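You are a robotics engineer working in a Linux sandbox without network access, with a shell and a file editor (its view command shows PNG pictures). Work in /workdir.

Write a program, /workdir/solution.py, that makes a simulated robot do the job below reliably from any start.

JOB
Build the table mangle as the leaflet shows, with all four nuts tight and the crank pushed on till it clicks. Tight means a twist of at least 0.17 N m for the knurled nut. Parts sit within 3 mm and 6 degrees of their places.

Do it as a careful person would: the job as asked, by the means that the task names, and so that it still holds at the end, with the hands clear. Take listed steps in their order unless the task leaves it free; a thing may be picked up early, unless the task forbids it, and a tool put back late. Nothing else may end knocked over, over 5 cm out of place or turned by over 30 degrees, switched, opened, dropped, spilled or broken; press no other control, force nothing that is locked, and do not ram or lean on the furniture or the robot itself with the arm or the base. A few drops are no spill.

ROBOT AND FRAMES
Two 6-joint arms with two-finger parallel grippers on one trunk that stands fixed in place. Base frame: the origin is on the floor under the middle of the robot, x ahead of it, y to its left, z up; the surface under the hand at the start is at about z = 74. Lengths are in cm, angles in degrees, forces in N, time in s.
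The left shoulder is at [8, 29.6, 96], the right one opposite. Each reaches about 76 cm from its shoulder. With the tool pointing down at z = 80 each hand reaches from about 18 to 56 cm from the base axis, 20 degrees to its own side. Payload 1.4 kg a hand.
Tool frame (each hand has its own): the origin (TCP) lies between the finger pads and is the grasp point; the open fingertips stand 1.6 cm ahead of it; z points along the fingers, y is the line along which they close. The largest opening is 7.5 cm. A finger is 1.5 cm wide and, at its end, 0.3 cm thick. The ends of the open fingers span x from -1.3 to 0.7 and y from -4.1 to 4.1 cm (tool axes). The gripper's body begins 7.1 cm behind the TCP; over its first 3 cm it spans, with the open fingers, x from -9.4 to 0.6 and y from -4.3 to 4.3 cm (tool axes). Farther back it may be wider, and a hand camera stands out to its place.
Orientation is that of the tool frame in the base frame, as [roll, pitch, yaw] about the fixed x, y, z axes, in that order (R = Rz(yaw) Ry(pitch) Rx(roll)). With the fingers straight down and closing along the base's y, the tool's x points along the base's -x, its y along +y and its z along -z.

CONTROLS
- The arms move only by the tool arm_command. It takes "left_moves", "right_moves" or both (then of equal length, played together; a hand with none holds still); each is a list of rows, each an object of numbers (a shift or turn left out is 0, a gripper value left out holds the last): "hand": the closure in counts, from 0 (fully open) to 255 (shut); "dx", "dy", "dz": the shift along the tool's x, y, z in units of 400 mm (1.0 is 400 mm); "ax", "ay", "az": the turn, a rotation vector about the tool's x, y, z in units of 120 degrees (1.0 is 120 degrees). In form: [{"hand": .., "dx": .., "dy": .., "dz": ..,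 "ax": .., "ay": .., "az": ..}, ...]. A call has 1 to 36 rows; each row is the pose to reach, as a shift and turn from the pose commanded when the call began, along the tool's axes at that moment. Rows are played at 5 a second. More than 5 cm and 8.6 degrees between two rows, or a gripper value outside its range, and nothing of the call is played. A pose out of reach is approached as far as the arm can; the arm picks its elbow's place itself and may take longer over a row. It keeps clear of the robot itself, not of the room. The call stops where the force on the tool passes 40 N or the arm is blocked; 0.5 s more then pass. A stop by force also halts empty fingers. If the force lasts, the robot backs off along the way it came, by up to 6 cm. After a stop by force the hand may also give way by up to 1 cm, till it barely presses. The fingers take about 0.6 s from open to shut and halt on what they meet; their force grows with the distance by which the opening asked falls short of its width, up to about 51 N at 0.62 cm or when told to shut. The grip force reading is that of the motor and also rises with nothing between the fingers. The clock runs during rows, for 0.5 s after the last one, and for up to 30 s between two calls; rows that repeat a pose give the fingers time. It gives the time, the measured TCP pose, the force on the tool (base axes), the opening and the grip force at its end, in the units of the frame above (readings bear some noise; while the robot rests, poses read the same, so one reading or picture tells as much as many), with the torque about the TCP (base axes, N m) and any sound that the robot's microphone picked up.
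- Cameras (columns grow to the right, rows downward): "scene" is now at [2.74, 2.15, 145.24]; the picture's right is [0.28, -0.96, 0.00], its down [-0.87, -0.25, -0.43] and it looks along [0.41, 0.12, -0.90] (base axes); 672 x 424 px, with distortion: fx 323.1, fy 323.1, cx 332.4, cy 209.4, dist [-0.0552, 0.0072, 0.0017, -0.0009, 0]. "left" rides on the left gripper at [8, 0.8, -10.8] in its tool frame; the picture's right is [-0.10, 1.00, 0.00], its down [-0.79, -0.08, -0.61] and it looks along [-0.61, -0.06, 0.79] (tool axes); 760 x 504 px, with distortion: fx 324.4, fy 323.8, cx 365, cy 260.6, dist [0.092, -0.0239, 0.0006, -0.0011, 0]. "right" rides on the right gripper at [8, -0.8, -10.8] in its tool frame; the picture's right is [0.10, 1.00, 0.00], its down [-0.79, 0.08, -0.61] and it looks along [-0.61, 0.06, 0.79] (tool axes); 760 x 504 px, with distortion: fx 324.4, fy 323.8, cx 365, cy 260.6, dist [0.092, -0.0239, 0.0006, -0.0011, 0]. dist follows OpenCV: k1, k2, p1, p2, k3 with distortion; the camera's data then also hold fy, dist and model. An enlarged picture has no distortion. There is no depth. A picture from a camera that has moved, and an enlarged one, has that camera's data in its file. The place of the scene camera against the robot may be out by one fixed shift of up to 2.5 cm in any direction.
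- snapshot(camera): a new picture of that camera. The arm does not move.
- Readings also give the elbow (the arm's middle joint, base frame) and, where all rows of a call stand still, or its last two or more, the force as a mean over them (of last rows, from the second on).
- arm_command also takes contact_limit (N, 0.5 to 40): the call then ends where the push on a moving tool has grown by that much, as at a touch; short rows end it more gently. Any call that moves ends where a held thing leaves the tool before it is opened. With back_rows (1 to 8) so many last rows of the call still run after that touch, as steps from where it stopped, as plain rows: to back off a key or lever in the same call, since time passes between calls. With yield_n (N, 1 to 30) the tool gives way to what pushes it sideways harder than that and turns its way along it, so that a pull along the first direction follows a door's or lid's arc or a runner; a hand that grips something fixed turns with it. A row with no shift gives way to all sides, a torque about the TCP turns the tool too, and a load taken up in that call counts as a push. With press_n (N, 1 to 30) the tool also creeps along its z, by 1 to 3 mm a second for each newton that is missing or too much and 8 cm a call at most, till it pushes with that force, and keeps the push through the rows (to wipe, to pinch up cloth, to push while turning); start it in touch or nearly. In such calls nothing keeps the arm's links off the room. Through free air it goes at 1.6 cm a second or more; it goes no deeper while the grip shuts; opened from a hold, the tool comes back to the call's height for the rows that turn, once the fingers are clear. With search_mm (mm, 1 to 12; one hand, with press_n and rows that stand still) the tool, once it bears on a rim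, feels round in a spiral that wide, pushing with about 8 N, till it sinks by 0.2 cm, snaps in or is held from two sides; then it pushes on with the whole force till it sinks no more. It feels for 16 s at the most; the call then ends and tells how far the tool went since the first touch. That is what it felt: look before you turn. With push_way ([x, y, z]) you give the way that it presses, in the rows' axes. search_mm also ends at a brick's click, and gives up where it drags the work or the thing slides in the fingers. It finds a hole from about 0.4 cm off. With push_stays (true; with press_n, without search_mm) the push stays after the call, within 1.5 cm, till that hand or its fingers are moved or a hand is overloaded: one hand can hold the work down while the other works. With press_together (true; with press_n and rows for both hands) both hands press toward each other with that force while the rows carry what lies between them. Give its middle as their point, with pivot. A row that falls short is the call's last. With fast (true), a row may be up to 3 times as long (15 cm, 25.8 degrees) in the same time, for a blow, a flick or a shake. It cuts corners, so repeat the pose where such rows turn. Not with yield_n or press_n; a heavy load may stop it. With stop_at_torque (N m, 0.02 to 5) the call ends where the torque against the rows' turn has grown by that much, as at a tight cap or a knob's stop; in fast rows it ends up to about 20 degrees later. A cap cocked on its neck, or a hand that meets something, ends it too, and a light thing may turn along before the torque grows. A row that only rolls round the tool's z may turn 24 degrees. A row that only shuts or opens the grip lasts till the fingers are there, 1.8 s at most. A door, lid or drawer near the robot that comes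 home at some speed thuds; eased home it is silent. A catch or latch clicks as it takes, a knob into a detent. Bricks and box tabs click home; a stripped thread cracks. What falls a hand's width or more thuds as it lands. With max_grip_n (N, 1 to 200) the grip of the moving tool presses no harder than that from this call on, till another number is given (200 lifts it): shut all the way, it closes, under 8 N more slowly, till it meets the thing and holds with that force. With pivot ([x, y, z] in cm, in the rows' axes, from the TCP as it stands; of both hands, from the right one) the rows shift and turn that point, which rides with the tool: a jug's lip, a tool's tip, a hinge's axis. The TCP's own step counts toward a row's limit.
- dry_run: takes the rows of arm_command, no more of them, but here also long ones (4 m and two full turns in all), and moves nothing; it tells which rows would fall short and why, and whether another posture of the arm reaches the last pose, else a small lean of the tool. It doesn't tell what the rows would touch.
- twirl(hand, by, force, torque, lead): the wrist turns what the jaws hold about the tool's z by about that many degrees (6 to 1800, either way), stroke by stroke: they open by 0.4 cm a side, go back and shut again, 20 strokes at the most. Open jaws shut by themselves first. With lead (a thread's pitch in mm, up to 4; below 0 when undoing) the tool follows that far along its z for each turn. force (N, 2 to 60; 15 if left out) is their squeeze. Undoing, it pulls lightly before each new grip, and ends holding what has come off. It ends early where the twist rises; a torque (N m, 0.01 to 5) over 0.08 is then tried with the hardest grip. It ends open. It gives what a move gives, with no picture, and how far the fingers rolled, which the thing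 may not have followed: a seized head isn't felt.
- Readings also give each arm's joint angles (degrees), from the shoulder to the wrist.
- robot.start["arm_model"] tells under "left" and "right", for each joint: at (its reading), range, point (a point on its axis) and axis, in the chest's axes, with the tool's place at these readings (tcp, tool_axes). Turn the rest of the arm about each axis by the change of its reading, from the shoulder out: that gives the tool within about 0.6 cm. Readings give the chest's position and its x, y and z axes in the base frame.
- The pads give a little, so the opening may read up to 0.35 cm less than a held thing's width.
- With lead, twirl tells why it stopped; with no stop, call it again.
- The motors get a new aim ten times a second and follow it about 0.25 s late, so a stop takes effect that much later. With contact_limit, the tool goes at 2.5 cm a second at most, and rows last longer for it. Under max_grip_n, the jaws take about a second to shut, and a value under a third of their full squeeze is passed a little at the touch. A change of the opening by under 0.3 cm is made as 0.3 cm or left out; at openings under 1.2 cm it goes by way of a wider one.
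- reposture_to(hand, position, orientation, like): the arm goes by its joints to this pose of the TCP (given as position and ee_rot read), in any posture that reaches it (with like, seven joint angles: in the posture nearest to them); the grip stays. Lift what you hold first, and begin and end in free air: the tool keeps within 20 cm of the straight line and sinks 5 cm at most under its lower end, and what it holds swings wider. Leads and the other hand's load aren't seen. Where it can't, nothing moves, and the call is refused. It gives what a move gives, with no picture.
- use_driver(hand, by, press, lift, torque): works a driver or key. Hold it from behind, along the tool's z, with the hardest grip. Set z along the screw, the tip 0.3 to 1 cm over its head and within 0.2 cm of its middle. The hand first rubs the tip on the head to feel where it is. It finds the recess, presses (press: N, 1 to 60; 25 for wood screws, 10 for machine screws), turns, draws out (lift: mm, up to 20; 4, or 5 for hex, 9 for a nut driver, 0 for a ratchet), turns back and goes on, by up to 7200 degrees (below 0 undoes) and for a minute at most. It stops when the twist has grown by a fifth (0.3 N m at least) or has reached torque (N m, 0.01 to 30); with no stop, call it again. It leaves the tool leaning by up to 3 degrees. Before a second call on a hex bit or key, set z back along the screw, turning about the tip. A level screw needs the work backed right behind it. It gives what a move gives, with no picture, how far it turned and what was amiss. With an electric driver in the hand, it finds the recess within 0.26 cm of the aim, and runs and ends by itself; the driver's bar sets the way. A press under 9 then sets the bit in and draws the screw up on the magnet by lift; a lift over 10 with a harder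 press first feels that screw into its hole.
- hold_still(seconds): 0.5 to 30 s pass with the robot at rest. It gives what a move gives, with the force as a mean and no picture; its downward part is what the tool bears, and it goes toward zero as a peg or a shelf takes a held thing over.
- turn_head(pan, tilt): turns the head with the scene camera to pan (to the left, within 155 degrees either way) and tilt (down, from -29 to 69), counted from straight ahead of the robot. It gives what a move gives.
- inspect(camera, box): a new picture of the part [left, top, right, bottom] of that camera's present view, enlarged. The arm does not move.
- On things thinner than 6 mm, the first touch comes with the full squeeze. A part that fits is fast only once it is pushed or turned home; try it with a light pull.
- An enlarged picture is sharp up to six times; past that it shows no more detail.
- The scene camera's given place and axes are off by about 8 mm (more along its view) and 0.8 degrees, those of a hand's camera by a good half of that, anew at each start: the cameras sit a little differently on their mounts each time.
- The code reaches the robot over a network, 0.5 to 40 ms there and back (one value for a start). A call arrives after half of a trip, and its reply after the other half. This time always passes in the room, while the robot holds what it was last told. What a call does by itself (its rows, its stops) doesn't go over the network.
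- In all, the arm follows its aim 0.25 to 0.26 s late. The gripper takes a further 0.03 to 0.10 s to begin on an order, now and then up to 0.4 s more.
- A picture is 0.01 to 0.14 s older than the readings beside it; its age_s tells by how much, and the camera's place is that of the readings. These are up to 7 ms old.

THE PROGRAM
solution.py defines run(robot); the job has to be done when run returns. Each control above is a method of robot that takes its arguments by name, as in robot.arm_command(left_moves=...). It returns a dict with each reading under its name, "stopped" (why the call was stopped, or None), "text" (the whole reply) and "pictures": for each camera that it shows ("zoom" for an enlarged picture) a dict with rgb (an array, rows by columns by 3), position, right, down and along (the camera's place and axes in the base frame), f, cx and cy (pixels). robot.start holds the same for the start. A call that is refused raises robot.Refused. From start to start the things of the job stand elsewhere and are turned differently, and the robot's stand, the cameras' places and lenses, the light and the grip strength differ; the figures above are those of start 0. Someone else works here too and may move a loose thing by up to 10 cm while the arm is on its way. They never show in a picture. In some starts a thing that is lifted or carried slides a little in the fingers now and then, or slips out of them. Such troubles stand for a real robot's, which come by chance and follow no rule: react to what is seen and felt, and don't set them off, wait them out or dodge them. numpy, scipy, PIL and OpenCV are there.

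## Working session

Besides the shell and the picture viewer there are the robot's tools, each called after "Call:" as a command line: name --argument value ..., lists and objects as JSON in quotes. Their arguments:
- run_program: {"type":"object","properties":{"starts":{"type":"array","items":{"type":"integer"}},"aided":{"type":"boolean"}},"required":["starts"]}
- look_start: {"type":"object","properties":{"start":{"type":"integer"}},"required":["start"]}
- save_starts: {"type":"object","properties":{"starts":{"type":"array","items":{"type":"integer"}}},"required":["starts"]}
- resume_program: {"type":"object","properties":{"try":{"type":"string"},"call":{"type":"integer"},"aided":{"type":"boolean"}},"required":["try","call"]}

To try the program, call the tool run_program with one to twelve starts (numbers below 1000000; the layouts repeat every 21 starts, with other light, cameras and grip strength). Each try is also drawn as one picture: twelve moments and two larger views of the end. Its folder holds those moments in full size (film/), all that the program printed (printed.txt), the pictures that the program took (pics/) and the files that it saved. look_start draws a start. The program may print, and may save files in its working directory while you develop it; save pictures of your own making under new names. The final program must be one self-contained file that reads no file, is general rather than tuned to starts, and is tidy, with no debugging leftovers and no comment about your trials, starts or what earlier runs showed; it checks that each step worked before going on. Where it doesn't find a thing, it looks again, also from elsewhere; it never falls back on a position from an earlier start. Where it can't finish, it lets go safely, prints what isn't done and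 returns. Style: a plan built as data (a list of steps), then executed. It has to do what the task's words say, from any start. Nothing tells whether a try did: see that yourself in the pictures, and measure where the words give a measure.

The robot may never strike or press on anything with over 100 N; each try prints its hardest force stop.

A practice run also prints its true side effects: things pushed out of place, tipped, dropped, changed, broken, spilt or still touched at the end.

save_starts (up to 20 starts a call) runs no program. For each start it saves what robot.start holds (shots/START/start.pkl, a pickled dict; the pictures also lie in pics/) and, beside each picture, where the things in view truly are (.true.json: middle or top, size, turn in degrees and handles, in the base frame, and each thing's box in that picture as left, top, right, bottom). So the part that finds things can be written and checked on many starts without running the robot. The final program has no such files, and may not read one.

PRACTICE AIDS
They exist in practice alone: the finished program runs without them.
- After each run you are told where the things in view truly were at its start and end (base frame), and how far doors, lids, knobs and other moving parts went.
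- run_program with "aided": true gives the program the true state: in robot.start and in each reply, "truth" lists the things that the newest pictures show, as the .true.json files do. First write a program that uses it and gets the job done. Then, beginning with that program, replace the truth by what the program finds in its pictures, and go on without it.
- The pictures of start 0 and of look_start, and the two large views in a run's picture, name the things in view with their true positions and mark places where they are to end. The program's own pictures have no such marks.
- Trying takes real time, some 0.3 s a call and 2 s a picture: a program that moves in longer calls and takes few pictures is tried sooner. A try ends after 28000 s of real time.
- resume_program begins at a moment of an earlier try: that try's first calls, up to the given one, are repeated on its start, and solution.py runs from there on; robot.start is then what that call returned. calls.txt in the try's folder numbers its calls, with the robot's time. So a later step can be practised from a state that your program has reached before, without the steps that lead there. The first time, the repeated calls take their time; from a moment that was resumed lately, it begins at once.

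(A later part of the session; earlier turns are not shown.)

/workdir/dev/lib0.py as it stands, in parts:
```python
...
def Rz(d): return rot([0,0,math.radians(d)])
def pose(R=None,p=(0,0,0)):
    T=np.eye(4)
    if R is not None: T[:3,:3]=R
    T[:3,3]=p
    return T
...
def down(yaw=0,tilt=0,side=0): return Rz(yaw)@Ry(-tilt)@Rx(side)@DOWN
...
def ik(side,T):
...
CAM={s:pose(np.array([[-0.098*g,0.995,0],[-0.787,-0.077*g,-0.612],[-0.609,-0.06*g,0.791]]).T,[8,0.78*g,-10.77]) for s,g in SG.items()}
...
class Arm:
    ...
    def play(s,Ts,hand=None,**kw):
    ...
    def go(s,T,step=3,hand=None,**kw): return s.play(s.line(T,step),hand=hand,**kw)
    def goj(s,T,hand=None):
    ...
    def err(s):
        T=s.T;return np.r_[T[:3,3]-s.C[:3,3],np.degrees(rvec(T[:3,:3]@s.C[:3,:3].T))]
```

```bash
cd /workdir; cat >> dev/lib0.py <<'EOF'
import cv2
def campose(p): 
    R=Ro.from_matrix(np.array([p['right'],p['down'],p['along']],float).T).as_matrix()
    return pose(R,p['position'])
def proj(p,X,T=None):
    T=campose(p) if T is None else T
    Y=(np.asarray(X,float)-T[:3,3])@T[:3,:3];x=Y[...,0]/Y[...,2];y=Y[...,1]/Y[...,2]
    if p.get('dist') is not None:
        k1,k2,p1,p2,k3=p['dist'];r=x*x+y*y;g=1+r*(k1+r*(k2+r*k3))
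        x,y=x*g+2*p1*x*y+p2*(r+2*x*x),y*g+p1*(r+2*y*y)+2*p2*x*y
    return np.stack([x*p['f']+p['cx'],y*p.get('fy',p['f'])+p['cy']],-1)
EOF
cat > solution.py <<'EOF'
import sys,os; sys.path.insert(0,'/workdir/dev')
from lib0 import *
def run(robot):
    log=open('log.txt','w')
    def P(*a): print(*a,file=log,flush=True)
    t0=time.time()
    L=Arm(robot,'left');R=Arm(robot,'right')
    for A,s in ((L,1),(R,-1)):
        r=A.goj(pose(down(100*s),np.array([6,30*s,99])+Rz(100*s)@[20,0,0]))
    r=robot.turn_head(pan=20,tilt=58)
    r=robot.snapshot(camera='scene')
    p=r['pictures']['scene']
    for t in r['truth']:
        if t['name'] in('mangle frame',):
            u=proj(p,t['centre'])
            r=robot.inspect(camera='scene',box=[int(u[0]-90),int(u[1]-60),int(u[0]+90),int(u[1]+60)])
    # look at the frame with the left camera
    for yaw,tilt,pos in ((0,0,(28,33,100)),(0,15,(36,22,101)),(0,15,(36,44,101)),(-70,10,(40,50,100)),(70,10,(40,16,100))):
        L.goj(pose(down(yaw,tilt),pos));P(L.err(),time.time()-t0)
        r=robot.snapshot(camera='left')
        r=robot.inspect(camera='left',box=[190,60,570,312])
        P(time.time()-t0)
    C=L.C.copy()
    for ax in range(3):
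        for k in list(range(1,5))+list(range(3,-5,-1))+list(range(-3,1)):
            T=C.copy();T[ax,3]+=0.15*k
            L.play([T]);P(ax,k,L.T[:3,3]-C[:3,3],L.err()[3:],L.r['left_wrist_force'],L.r['left_joint angles'])
    P(time.time()-t0)
EOF
```

```text
(no output)
```

Call:
run_program --starts '[8]' --aided true

```text
start 8: the program ran to its end; ended at 58 s after 70 calls; force stops 0; side effects: none; picture: runs/005_start8/film.png
truly, at the start (base frame, cm): mangle frame middle [45.2, 33.2, 84.7], turned -92.0 degrees; drip pan middle [35.7, 79.3, 75.0], turned -73.0 degrees; drive roller middle [42.4, 53.1, 77.4], turned 90.0 degrees; top roller middle [41.0, 61.8, 77.4], turned -90.0 degrees; wooden bearing middle [63.8, 18.1, 75.1], turned -170.0 degrees; brass bearing middle [41.4, -24.0, 76.1], turned 152.0 degrees; coil spring middle [45.2, 5.8, 75.3], turned 93.0 degrees; feed board middle [40.3, -2.7, 74.6], turned -90.0 degrees; wooden bearing middle [27.1, -18.4, 75.1], turned -32.0 degrees; brass bearing middle [59.1, -0.9, 76.1], turned -85.0 degrees; coil spring middle [21.8, 28.4, 75.3], turned -90.0 degrees; feed board middle [50.8, -2.1, 74.6], turned -95.0 degrees; top rail middle [29.1, 29.9, 75.9], turned -87.0 degrees; knurled nut middle [55.0, -6.9, 74.8], turned 68.0 degrees; knurled nut middle [41.8, 14.7, 74.8], turned -166.0 degrees; knurled nut middle [22.5, 13.1, 74.8], turned 1.0 degrees
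truly, at the end (base frame, cm): mangle frame middle [45.2, 33.2, 84.7], turned -92.0 degrees; drip pan middle [35.7, 79.3, 75.0], turned -73.0 degrees; drive roller middle [42.4, 53.1, 77.4], turned 90.0 degrees; top roller middle [41.0, 61.8, 77.4], turned -90.0 degrees; wooden bearing middle [63.8, 18.1, 75.1], turned -170.0 degrees; brass bearing middle [41.4, -24.0, 76.1], turned 152.0 degrees; coil spring middle [45.2, 5.8, 75.3], turned 93.0 degrees; feed board middle [40.3, -2.7, 74.6], turned -90.0 degrees; wooden bearing middle [27.1, -18.4, 75.1], turned -32.0 degrees; brass bearing middle [59.1, -0.9, 76.1], turned -85.0 degrees; coil spring middle [21.8, 28.4, 75.3], turned -90.0 degrees; feed board middle [50.8, -2.1, 74.6], turned -95.0 degrees; top rail middle [29.1, 29.9, 75.9], turned -87.0 degrees; knurled nut middle [55.0, -6.9, 74.8], turned 68.0 degrees; knurled nut middle [41.8, 14.7, 74.8], turned -166.0 degrees; knurled nut middle [22.5, 13.1, 74.8], turned 1.0 degrees
unreach [-28.39  28.92  62.4   90.15  80.11 -98.52] -2.1476556780332317
```

```bash
cd /workdir; d=$(ls -d runs/* | tail -1); cat $d/log.txt; ls $d/pics | grep png | tr '\n' ' '
cat > dev/mont.py <<'EOF'
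import sys
from PIL import Image
def mont(fs,out,cols=2,scale=1):
    ims=[Image.open(f).convert('RGB') if isinstance(f,str) else Image.fromarray(f) for f in fs]
    ims=[i.resize((int(i.width*scale),int(i.height*scale)),Image.LANCZOS) if scale!=1 else i for i in ims]
    w=max(i.width for i in ims);h=max(i.height for i in ims)
    W=Image.new('RGB',(w*cols,h*((len(ims)+cols-1)//cols)))
    for k,i in enumerate(ims):W.paste(i,((k%cols)*w,(k//cols)*h))
    W.save(out)
if __name__=='__main__': mont(sys.argv[3:],'/workdir/pics/m.png',int(sys.argv[1]),float(sys.argv[2]))
EOF
python3 dev/mont.py 2 1 $d/pics/*zoom.png
```

```text
[ 0.05 -0.03 -0.03 -0.1  -0.2   0.5 ] 9.159927129745483
10.469665288925171
[-0.01 -0.06 -0.11 -0.1   0.1  -0.13] 11.393356084823608
12.67624282836914
[0.1  0.12 0.07 0.19 0.2  0.05] 13.629841089248657
15.011890411376953
[-0.18 -0.13 -0.04  0.78 -0.86  4.19] 16.294520616531372
17.649933338165283
[ 2.06 -0.14 -0.44  0.38 -0.44  3.65] 20.625259399414062
22.101807117462158
0 1 [ 2.12 -0.2  -0.32] [ 0.35 -0.53  3.63] [-2.4, 0.2, -1.4] [19.6, 26.6, 0.0, 66.6, 87.0, 100.5, 93.2]
0 2 [ 2.33 -0.22 -0.3 ] [ 0.32 -0.62  3.61] [-3.5, 1.0, -1.8] [19.5, 27.0, 0.0, 66.0, 87.1, 100.5, 93.2]
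0 3 [ 2.45 -0.18 -0.39] [ 0.32 -0.62  3.71] [-2.2, 0.5, -0.6] [19.4, 27.2, 0.0, 65.8, 87.0, 100.5, 93.2]
0 4 [ 2.7  -0.26 -0.35] [ 0.23 -0.9   3.76] [-2.5, 1.2, -1.4] [19.4, 27.7, 0.0, 65.1, 87.0, 100.5, 93.2]
0 3 [ 2.58 -0.23 -0.46] [ 0.32 -0.62  3.71] [1.3, -0.8, 0.5] [19.4, 27.6, 0.0, 65.4, 87.0, 100.5, 93.2]
0 2 [ 2.3  -0.2  -0.48] [ 0.38 -0.44  3.65] [2.1, -0.9, 0.4] [19.5, 27.1, 0.0, 66.2, 87.0, 100.5, 93.2]
0 1 [ 2.1  -0.22 -0.45] [ 0.41 -0.34  3.66] [2.5, -1.6, 0.9] [19.6, 26.8, 0.0, 66.6, 87.0, 100.5, 93.2]
0 0 [ 1.92 -0.18 -0.51] [ 0.48 -0.16  3.6 ] [1.3, 0.1, 0.0] [19.6, 26.4, 0.0, 67.3, 86.8, 100.5, 93.3]
0 -1 [ 1.79 -0.22 -0.46] [ 0.44 -0.25  3.58] [1.1, 0.3, 1.8] [19.7, 26.1, 0.0, 67.6, 86.8, 100.5, 93.4]
0 -2 [ 1.68 -0.25 -0.4 ] [ 0.44 -0.25  3.58] [1.7, 0.2, 1.0] [19.9, 25.8, 0.0, 67.8, 86.8, 100.5, 93.5]
0 -3 [ 1.48 -0.18 -0.44] [ 0.48 -0.16  3.6 ] [1.7, -0.6, 1.0] [19.9, 25.4, 0.0, 68.6, 86.6, 100.5, 93.5]
0 -4 [ 1.3  -0.23 -0.51] [ 0.48 -0.16  3.6 ] [1.6, -0.1, 0.4] [20.0, 25.0, 0.0, 69.3, 86.4, 100.5, 93.6]
0 -3 [ 1.46 -0.26 -0.41] [ 0.41 -0.34  3.56] [-2.0, 1.0, -0.7] [20.0, 25.2, 0.0, 68.8, 86.4, 100.5, 93.6]
0 -2 [ 1.62 -0.22 -0.36] [ 0.35 -0.53  3.63] [-1.0, 1.7, -0.5] [19.8, 25.5, 0.0, 68.4, 86.5, 100.5, 93.6]
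0 -1 [ 1.77 -0.21 -0.35] [ 0.35 -0.53  3.73] [-2.1, 0.7, -0.7] [19.8, 25.8, 0.0, 67.8, 86.7, 100.5, 93.6]
0 0 [ 1.86 -0.25 -0.39] [ 0.35 -0.53  3.73] [-2.2, 0.6, -0.8] [19.8, 26.0, 0.0, 67.7, 86.6, 100.5, 93.6]
1 1 [ 1.91 -0.11 -0.38] [ 0.35 -0.53  3.83] [0.0, 0.5, 0.6] [19.5, 26.0, 0.0, 67.6, 86.6, 100.5, 93.4]
1 2 [ 1.96  0.05 -0.37] [ 0.38 -0.44  3.85] [1.0, -1.0, 0.4] [19.3, 26.0, 0.0, 67.6, 86.6, 100.5, 93.2]
1 3 [ 1.88  0.19 -0.42] [ 0.41 -0.34  3.86] [1.6, -1.1, 0.4] [19.2, 25.8, 0.0, 67.9, 86.6, 100.5, 93.1]
1 4 [ 1.86  0.34 -0.46] [ 0.44 -0.25  3.88] [2.2, -1.6, 0.5] [18.9, 25.7, 0.0, 68.3, 86.4, 100.5, 92.9]
1 3 [ 1.86  0.21 -0.37] [ 0.38 -0.44  3.75] [-0.9, 0.5, -0.6] [19.1, 25.7, 0.0, 68.0, 86.6, 100.5, 92.9]
1 2 [ 1.88  0.08 -0.3 ] [ 0.35 -0.53  3.63] [2.5, -0.9, 1.6] [19.3, 25.7, 0.0, 67.8, 86.5, 100.5, 93.0]
1 1 [ 1.89 -0.09 -0.32] [ 0.35 -0.53  3.63] [-0.6, -0.1, -1.0] [19.5, 25.9, 0.0, 67.6, 86.7, 100.5, 93.2]
1 0 [ 1.87 -0.17 -0.37] [ 0.38 -0.44  3.65] [-1.6, 1.9, -2.2] [19.6, 26.1, 0.0, 67.5, 86.7, 100.5, 93.3]
1 -1 [ 1.93 -0.33 -0.36] [ 0.35 -0.53  3.53] [-1.5, 1.0, -1.4] [19.8, 26.3, 0.0, 67.1, 86.9, 100.5, 93.5]
1 -2 [ 1.98 -0.5  -0.36] [ 0.35 -0.53  3.53] [-3.1, 1.2, -1.6] [20.1, 26.6, 0.0, 66.6, 87.1, 100.5, 93.7]
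1 -3 [ 1.95 -0.68 -0.38] [ 0.35 -0.53  3.53] [0.7, -0.4, 0.6] [20.3, 26.6, 0.0, 66.7, 87.0, 100.5, 93.9]
1 -4 [ 1.98 -0.82 -0.45] [ 0.38 -0.44  3.55] [-2.6, 1.4, -1.3] [20.5, 26.9, 0.0, 66.5, 87.0, 100.5, 94.1]
1 -3 [ 2.04 -0.73 -0.4 ] [ 0.35 -0.53  3.73] [-0.9, 0.5, -0.3] [20.3, 26.8, 0.0, 66.5, 87.0, 100.5, 94.1]
1 -2 [ 2.   -0.63 -0.44] [ 0.38 -0.44  3.85] [1.6, -0.7, 0.1] [20.2, 26.8, 0.0, 66.6, 87.0, 100.5, 94.1]
1 -1 [ 1.96 -0.39 -0.54] [ 0.44 -0.25  3.88] [-1.6, 0.4, -1.1] [19.9, 26.7, 0.0, 67.0, 86.9, 100.5, 93.8]
1 0 [ 1.97 -0.24 -0.5 ] [ 0.44 -0.25  3.88] [1.9, -1.5, 0.7] [19.7, 26.5, 0.0, 67.2, 86.9, 100.5, 93.6]
2 1 [ 1.96 -0.29 -0.39] [ 0.41 -0.34  3.76] [-0.8, 0.6, -0.3] [19.8, 26.5, 0.0, 66.9, 87.1, 100.5, 93.6]
2 2 [ 2.07 -0.28 -0.21] [ 0.32 -0.62  3.91] [0.0, 0.5, -0.4] [19.7, 26.5, 0.0, 66.6, 87.1, 100.5, 93.6]
2 3 [ 2.11 -0.27 -0.09] [ 0.26 -0.81  3.88] [0.0, -0.2, -1.1] [19.7, 26.4, 0.0, 66.3, 87.2, 100.5, 93.6]
2 4 [ 2.18 -0.31  0.03] [ 0.17 -1.09  3.82] [-0.1, 0.1, -1.4] [19.7, 26.4, 0.0, 66.0, 87.2, 100.5, 93.6]
2 3 [ 2.18 -0.35  0.  ] [ 0.17 -1.09  3.72] [1.0, -0.9, 1.2] [19.7, 26.5, 0.0, 66.1, 87.2, 100.5, 93.6]
2 2 [ 2.19 -0.3  -0.03] [ 0.2  -1.    3.84] [0.8, -1.6, 0.8] [19.7, 26.5, 0.0, 66.2, 87.1, 100.5, 93.5]
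2 1 [ 2.05 -0.28 -0.25] [ 0.32 -0.62  3.81] [1.7, -0.5, 0.6] [19.7, 26.4, 0.0, 66.7, 87.1, 100.5, 93.5]
2 0 [ 1.95 -0.24 -0.42] [ 0.41 -0.34  3.76] [0.2, 0.2, 0.5] [19.7, 26.4, 0.0, 67.1, 86.9, 100.5, 93.5]
2 -1 [ 1.93 -0.27 -0.58] [ 0.44 -0.25  3.68] [1.7, -0.3, 0.0] [19.8, 26.4, 0.0, 67.4, 86.7, 100.5, 93.6]
2 -2 [ 1.91 -0.23 -0.75] [ 0.44 -0.25  3.78] [2.0, -0.8, 1.1] [19.7, 26.3, 0.0, 68.1, 86.2, 100.5, 93.5]
2 -3 [ 1.85 -0.25 -0.93] [ 0.44 -0.25  3.68] [1.9, -1.0, 1.3] [19.8, 26.1, 0.0, 68.7, 85.8, 100.5, 93.5]
2 -4 [ 1.89 -0.23 -1.05] [ 0.44 -0.25  3.78] [1.5, -0.4, 0.3] [19.7, 26.1, 0.0, 69.0, 85.4, 100.5, 93.5]
2 -3 [ 1.89 -0.27 -0.93] [ 0.41 -0.34  3.76] [-0.1, 0.3, -1.4] [19.8, 26.1, 0.0, 68.8, 85.6, 100.5, 93.6]
2 -2 [ 2.   -0.27 -0.69] [ 0.32 -0.62  3.71] [-2.3, 0.3, -1.3] [19.7, 26.2, 0.0, 68.1, 85.9, 100.5, 93.5]
2 -1 [ 1.99 -0.24 -0.56] [ 0.35 -0.53  3.83] [-2.0, 0.6, -1.5] [19.7, 26.2, 0.0, 67.8, 86.3, 100.5, 93.5]
2 0 [ 2.   -0.24 -0.39] [ 0.35 -0.53  3.73] [1.3, -1.0, 0.9] [19.7, 26.3, 0.0, 67.3, 86.7, 100.5, 93.5]
43.395021200180054
000_left.png 000_right.png 000_scene.png 006_scene.png 007_zoom.png 009_left.png 010_zoom.png 012_left.png 013_zoom.png 016_left.png 017_zoom.png 019_left.png 020_zoom.png 024_left.png 025_zoom.png 
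```

View /workdir/pics/m.png

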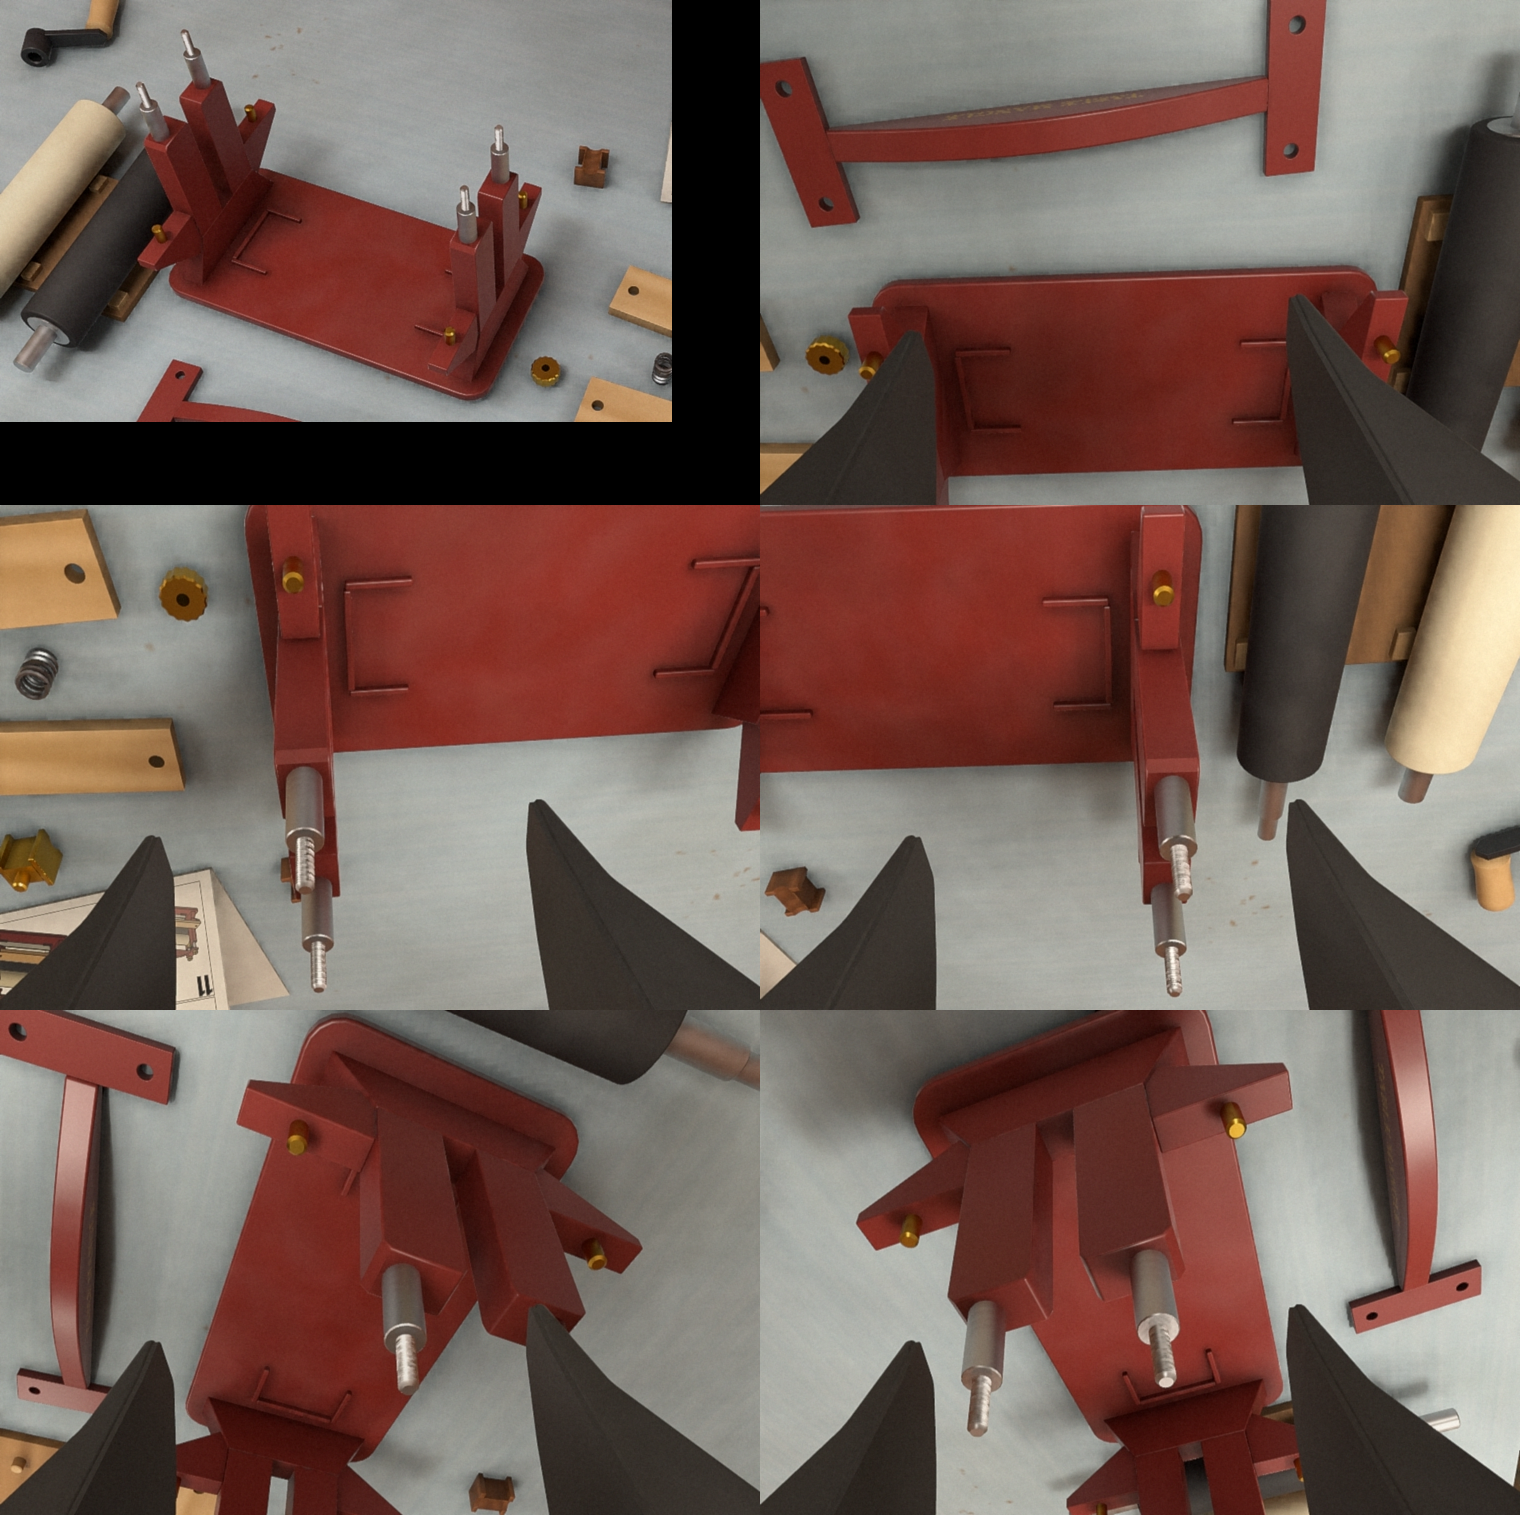

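```bash
cd /workdir; cat > solution.py <<'EOF'
import sys,os; sys.path.insert(0,'/workdir/dev')
from lib0 import *
def run(robot):
    log=open('log.txt','w')
    def P(*a): print(*a,file=log,flush=True)
    L=Arm(robot,'left');R=Arm(robot,'right');A={'left':L,'right':R}
    for a,s in ((L,1),(R,-1)):
        r=a.goj(pose(down(100*s),np.array([6,30*s,99])+Rz(100*s)@[20,0,0]))
    out=[]
    def look(side,name,X,yaw,tilt,dist,half=95,v=-0.12):
        a=A[side];X=np.array(X,float)
        T=pose(down(yaw,tilt));c=(T@CAM[side]@np.array([0,v*dist,dist,1]))[:3];T[:3,3]=X-c
        q,m=ik(side,T)
        if m<2: P('skip',name,yaw,tilt,q,m);return
        up=a.C.copy();up[2,3]=max(up[2,3],min(T[2,3]+4,92));a.go(up)
        U=T.copy();U[2,3]=max(T[2,3],up[2,3])
        a.goj(U if ik(side,U)[1]>2 else T);a.go(T)
        u=proj(robot.start['pictures'][side],X,a.T@CAM[side])
        h=half*504/760
        r=robot.inspect(camera=side,box=[int(u[0]-half),int(u[1]-h),int(u[0]+half),int(u[1]+h)])
        out.append((name,side,r));P(len(out)-1,name,yaw,tilt,T[:3,3],a.err())
    for y,t in ((30,0),(-40,10),(100,10),(20,50)): look('right','wood',[27.1,-18.4,75.1],y,t,18)
    for y,t in ((10,0),(-50,10),(80,10),(10,55)): look('right','brass',[41.4,-24,76.1],y,t,19)
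    for y,t in ((40,10),(40,55)): look('right','spring',[45.2,5.8,75.3],y,t,19,70)
    for y,t in ((25,10),(25,55)): look('right','nut',[55,-6.9,74.8],y,t,19,70)
    for y,t in ((40,0),(-20,0),(100,0)): look('right','board',[40.3,-2.7,74.6],y,t,30,220)
    R.go(pose(R.C[:3,:3],R.C[:3,3]*[1,1,0]+[0,0,97]))
    R.goj(pose(down(-100),np.array([6,-30,99])+Rz(-100)@[20,0,0]))
    for y,t in ((50,10),(0,10),(110,10),(60,45)): look('left','pan',[35.7,79.3,75],y,t,27,180)
    for y,t in ((35,10),(-20,10),(90,10),(35,45)): look('left','rollers',[42,57,77.4],y,t,32,220)
    for y,t in ((35,45),(0,45),(70,45)): look('left','shaft',[42.4+14,53.1,77.4],y,t,19,95)
    for y,t in ((35,45),(0,45),(70,45)): look('left','crank',[63,63,76],y,t,23,160)
    for y,t in ((35,45),): look('left','shaft',[28,57,77.4],y,t,21,140)
    L.go(pose(L.C[:3,:3],L.C[:3,3]*[1,1,0]+[0,0,97]))
    for y,t in ((0,0),(-60,0),(60,0)): look('left','rail',[29.1,29.9,75.9],y,t,30,220)
    pickle.dump(out,open('out.pkl','wb'))
EOF
```

```text
(no output)
```

Call:
run_program --starts '[8]' --aided true

```text
start 8: the program ran to its end; ended at 148 s after 130 calls; force stops 5, the hardest at 67 N; side effects: none; picture: runs/006_start8/film.png
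truly, at the start (base frame, cm): mangle frame middle [45.2, 33.2, 84.7], turned -92.0 degrees; drip pan middle [35.7, 79.3, 75.0], turned -73.0 degrees; drive roller middle [42.4, 53.1, 77.4], turned 90.0 degrees; top roller middle [41.0, 61.8, 77.4], turned -90.0 degrees; wooden bearing middle [63.8, 18.1, 75.1], turned -170.0 degrees; brass bearing middle [41.4, -24.0, 76.1], turned 152.0 degrees; coil spring middle [45.2, 5.8, 75.3], turned 93.0 degrees; feed board middle [40.3, -2.7, 74.6], turned -90.0 degrees; wooden bearing middle [27.1, -18.4, 75.1], turned -32.0 degrees; brass bearing middle [59.1, -0.9, 76.1], turned -85.0 degrees; coil spring middle [21.8, 28.4, 75.3], turned -90.0 degrees; feed board middle [50.8, -2.1, 74.6], turned -95.0 degrees; top rail middle [29.1, 29.9, 75.9], turned -87.0 degrees; knurled nut middle [55.0, -6.9, 74.8], turned 68.0 degrees; knurled nut middle [41.8, 14.7, 74.8], turned -166.0 degrees; knurled nut middle [22.5, 13.1, 74.8], turned 1.0 degrees
truly, at the end (base frame, cm): mangle frame middle [48.3, 31.9, 84.7], turned -105.0 degrees; drip pan middle [35.7, 79.3, 75.0], turned -73.0 degrees; drive roller middle [42.4, 53.2, 77.4], turned 90.0 degrees; top roller middle [41.0, 61.9, 77.4], turned -90.0 degrees; wooden bearing middle [63.8, 18.1, 75.1], turned -170.0 degrees; brass bearing middle [41.4, -24.0, 76.1], turned 152.0 degrees; coil spring middle [45.2, 5.8, 75.3], turned 93.0 degrees; feed board middle [40.3, -2.7, 74.6], turned -90.0 degrees; wooden bearing middle [29.1, -24.4, 75.1], turned -44.0 degrees; brass bearing middle [59.1, -0.9, 76.1], turned -85.0 degrees; coil spring middle [21.8, 28.4, 75.3], turned -90.0 degrees; feed board middle [50.9, -2.1, 74.6], turned -95.0 degrees; top rail middle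 [29.1, 29.9, 75.9], turned -87.0 degrees; knurled nut middle [55.0, -6.9, 74.8], turned 68.0 degrees; knurled nut middle [41.8, 14.7, 74.8], turned -166.0 degrees; knurled nut middle [22.5, 13.1, 74.8], turned 1.0 degrees
STOP stopped in row 6 (left hand): the force on the tool passed its limit at 67 N (the readings are from after the stop); the commanded pose is now the measured one
STOP stopped in row 2 (left hand): the force on the tool passed its limit at 50 N (the readings are from after the stop); the commanded pose is now the measured one
STOP stopped in row 9 (left hand): the force on the tool passed its limit at 42 N (the readings are from after the stop); the commanded pose is now the measured one
STOP stopped in row 3 (left hand): the force on the tool passed its limit at 54 N (the readings are from after the stop); the commanded pose is now the measured one
STOP stopped in row 2 (left hand): the force on the tool passed its limit at 45 N (the readings are from after the stop); the commanded pose is now the measured one
```

```bash
cd /workdir; d=$(ls -d runs/* | tail -1); echo $d; cut -c1-110 $d/log.txt; python3 dev/mont.py 3 0.7 $(ls $d/pics/*zoom.png | head -12)
```

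```text
runs/006_start8
0 wood 30 0 [ 26.07 -19.15  79.89] [ 0.1   0.14  0.17  0.27 -0.07  0.  ]
1 wood -40 10 [ 25.43 -17.17  79.6 ] [-0.08  0.07  0.05  0.36 -0.04  0.35]
2 wood 100 10 [ 27.59 -20.42  79.6 ] [ 0.01  0.01  0.11 -0.12  0.08 -0.08]
skip wood 20 50 [ 40.68  25.16 188.73 -82.   105.7   13.64] -13.728298297226047
3 brass 10 0 [ 39.68 -24.49  81.75] [-0.02  0.06  0.03 -0.06 -0.21  0.3 ]
4 brass -50 10 [ 39.5  -22.03  81.36] [ 0.08  0.09  0.11 -0.01 -0.14  0.32]
5 brass 80 10 [ 41.11 -26.72  81.36] [ 0.12  0.01  0.07  0.08 -0.11 -0.22]
6 brass 10 55 [ 35.87 -25.16  77.89] [ 0.04 -0.01 -0.01 -0.02 -0.21  0.12]
7 spring 40 10 [43.23  3.9  80.56] [-0.1   0.06  0.11  0.14 -0.01  0.12]
8 spring 40 55 [40.99  2.03 77.09] [-0.03  0.08  0.05  0.07  0.19  0.05]
9 nut 25 10 [52.6  -8.22 80.06] [ 0.03 -0.04  0.05 -0.05 -0.13 -0.02]
10 nut 25 55 [49.96 -9.45 76.59] [ 0.13  0.16  0.27  0.26 -0.43 -0.22]
11 board 40 0 [35.08 -8.05 89.76] [-0.02  0.07  0.1   0.21 -0.09  0.  ]
12 board -20 0 [33.06 -0.85 89.76] [-0.1   0.09  0.07  0.25 -0.2   0.2 ]
13 board 100 0 [42.32 -9.9  89.76] [-0.03  0.08  0.08  0.13 -0.18 -0.2 ]
14 pan 50 10 [30.12 73.56 86.35] [ 0.    0.09  0.09  0.22 -0.05  0.12]
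skip pan 0 10 [-65.1   74.17  13.76  87.82  80.94 -64.76] -14.493997896067015
skip pan 110 10 [-53.85  73.6   13.76  87.03  98.29  55.75] -4.950050805975721
15 pan 60 45 [28.66 68.29 79.72] [ 0.01 -0.01  0.1   0.04  0.06 -0.23]
16 rollers 35 10 [32.28 51.23 92.56] [ 0.01 -0.02 -0.04  0.02  0.14  0.02]
17 rollers -20 10 [31.7  61.65 92.56] [ 0.06 -0.02  0.06  0.25  0.12  0.13]
18 rollers 90 10 [41.16 45.73 92.56] [-4.24  0.39  0.67  1.64  9.59 -1.07]
19 rollers 35 45 [26.83 47.41 83.36] [-0.02 -0.05  1.54  0.06 -0.08  0.  ]
20 shaft 35 45 [51.99 50.24 80.14] [0. 0. 0. 0. 0. 0.]
21 shaft 0 45 [51.15 53.28 80.14] [ 0.67  0.59  0.84  1.17 -1.71  0.22]
22 shaft 70 45 [54.43 48.23 80.14] [0. 0. 0. 0. 0. 0.]
23 crank 35 45 [55.28 58.07 79.73] [ 0.92 -0.94  1.34 -2.47 -3.12  0.28]
24 crank 0 45 [53.85 63.39 79.73] [ 0.87 -0.74  0.02 -1.78 -3.24  0.84]
25 crank 70 45 [59.51 54.53 79.73] [0. 0. 0. 0. 0. 0.]
26 shaft 35 45 [21.94 53.1  80.63] [ 1.69  0.47  2.78 -0.63 -2.44  0.39]
27 rail 0 0 [21.66 30.64 91.06] [ 1.48  0.22  3.55 -3.48 -2.03  1.04]
28 rail -60 0 [26.02 36.71 91.06] [ 1.29  0.33  3.36 -3.37 -1.77  1.39]
29 rail 60 0 [24.74 23.83 91.06] [ 1.53  0.34  4.06 -3.38 -2.11  1.06]
```

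View /workdir/pics/m.png

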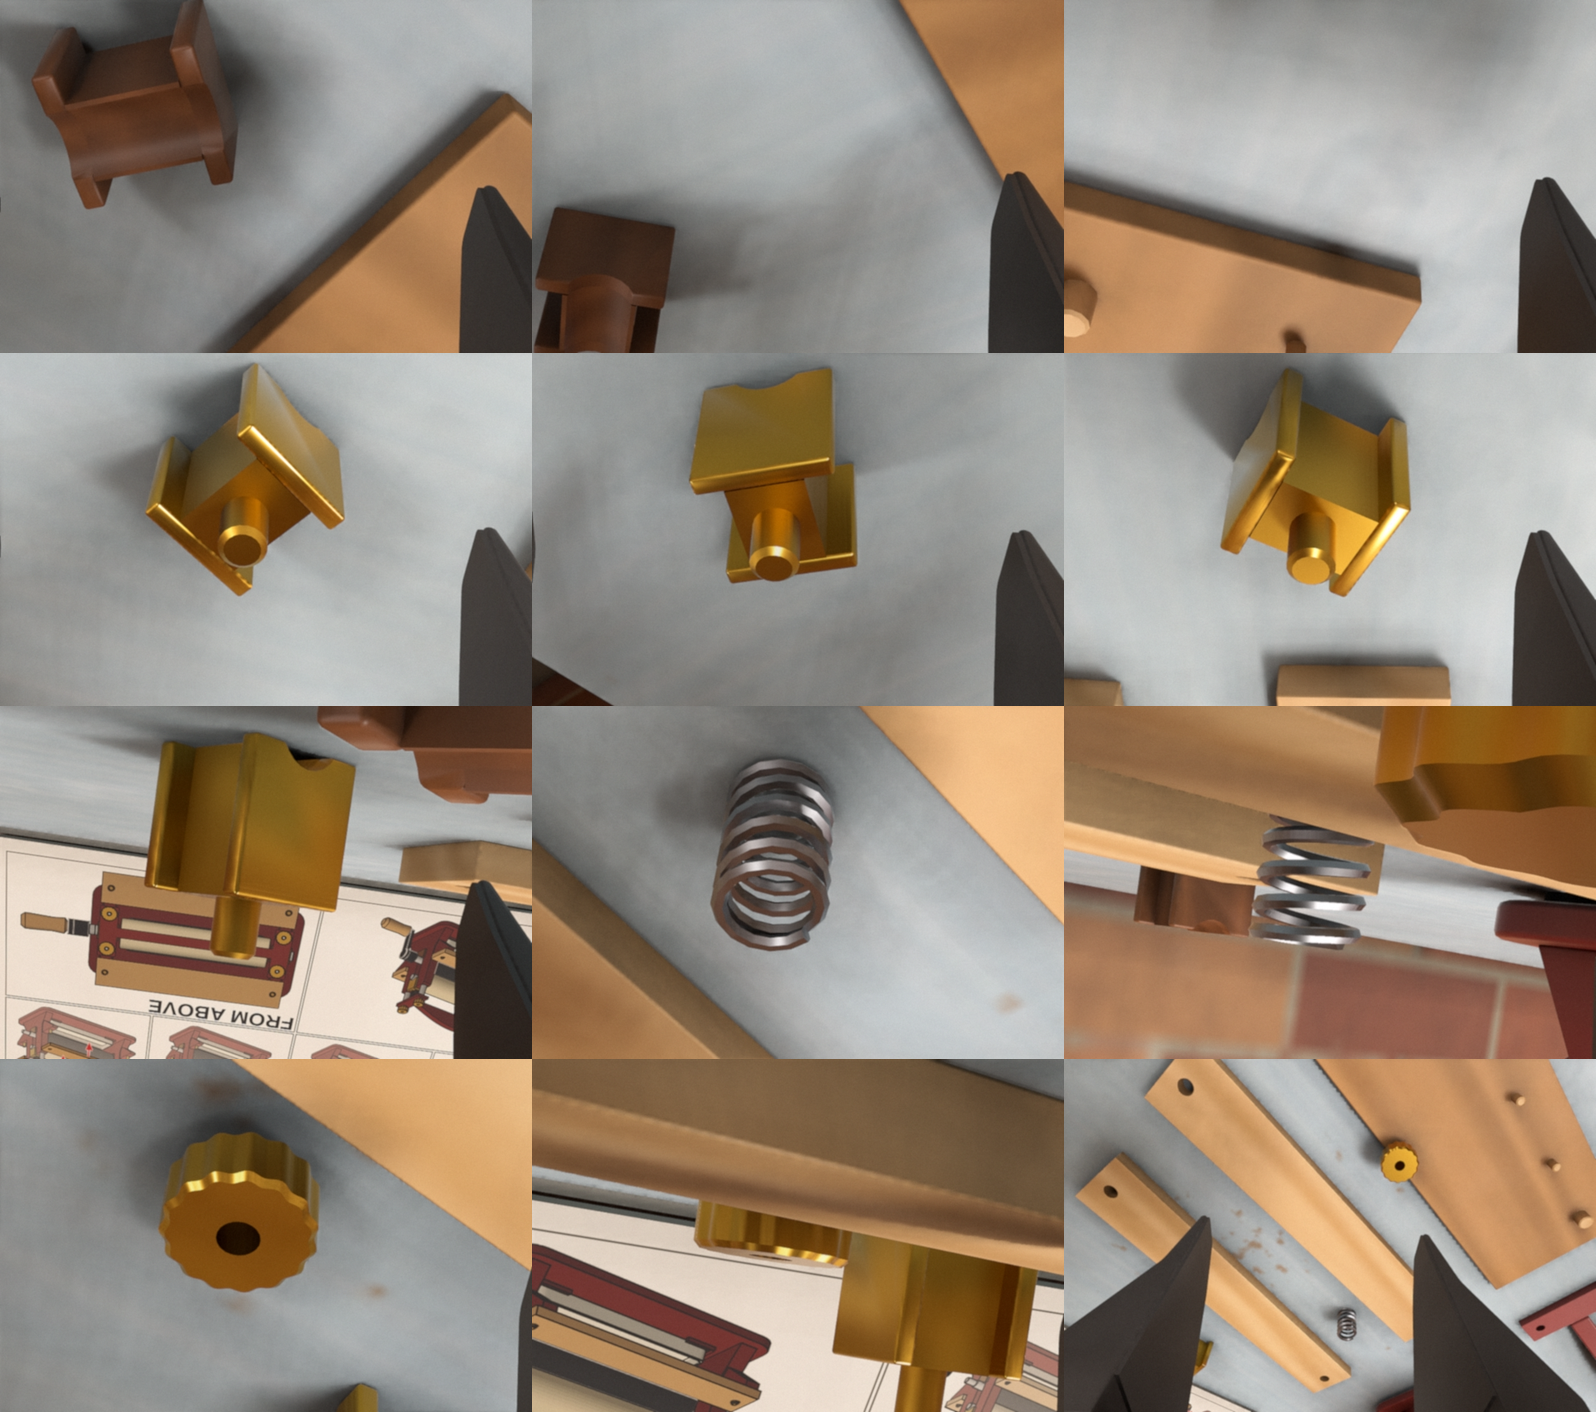

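```bash
cd /workdir; d=$(ls -d runs/* | tail -1); f=($(ls $d/pics/*zoom.png)); python3 dev/mont.py 3 0.7 ${f[14]} ${f[15]} ${f[16]} ${f[17]} ${f[19]} ${f[20]} ${f[21]} ${f[22]} ${f[23]} ${f[24]} ${f[25]} ${f[27]}
```

```text
(no output)
```

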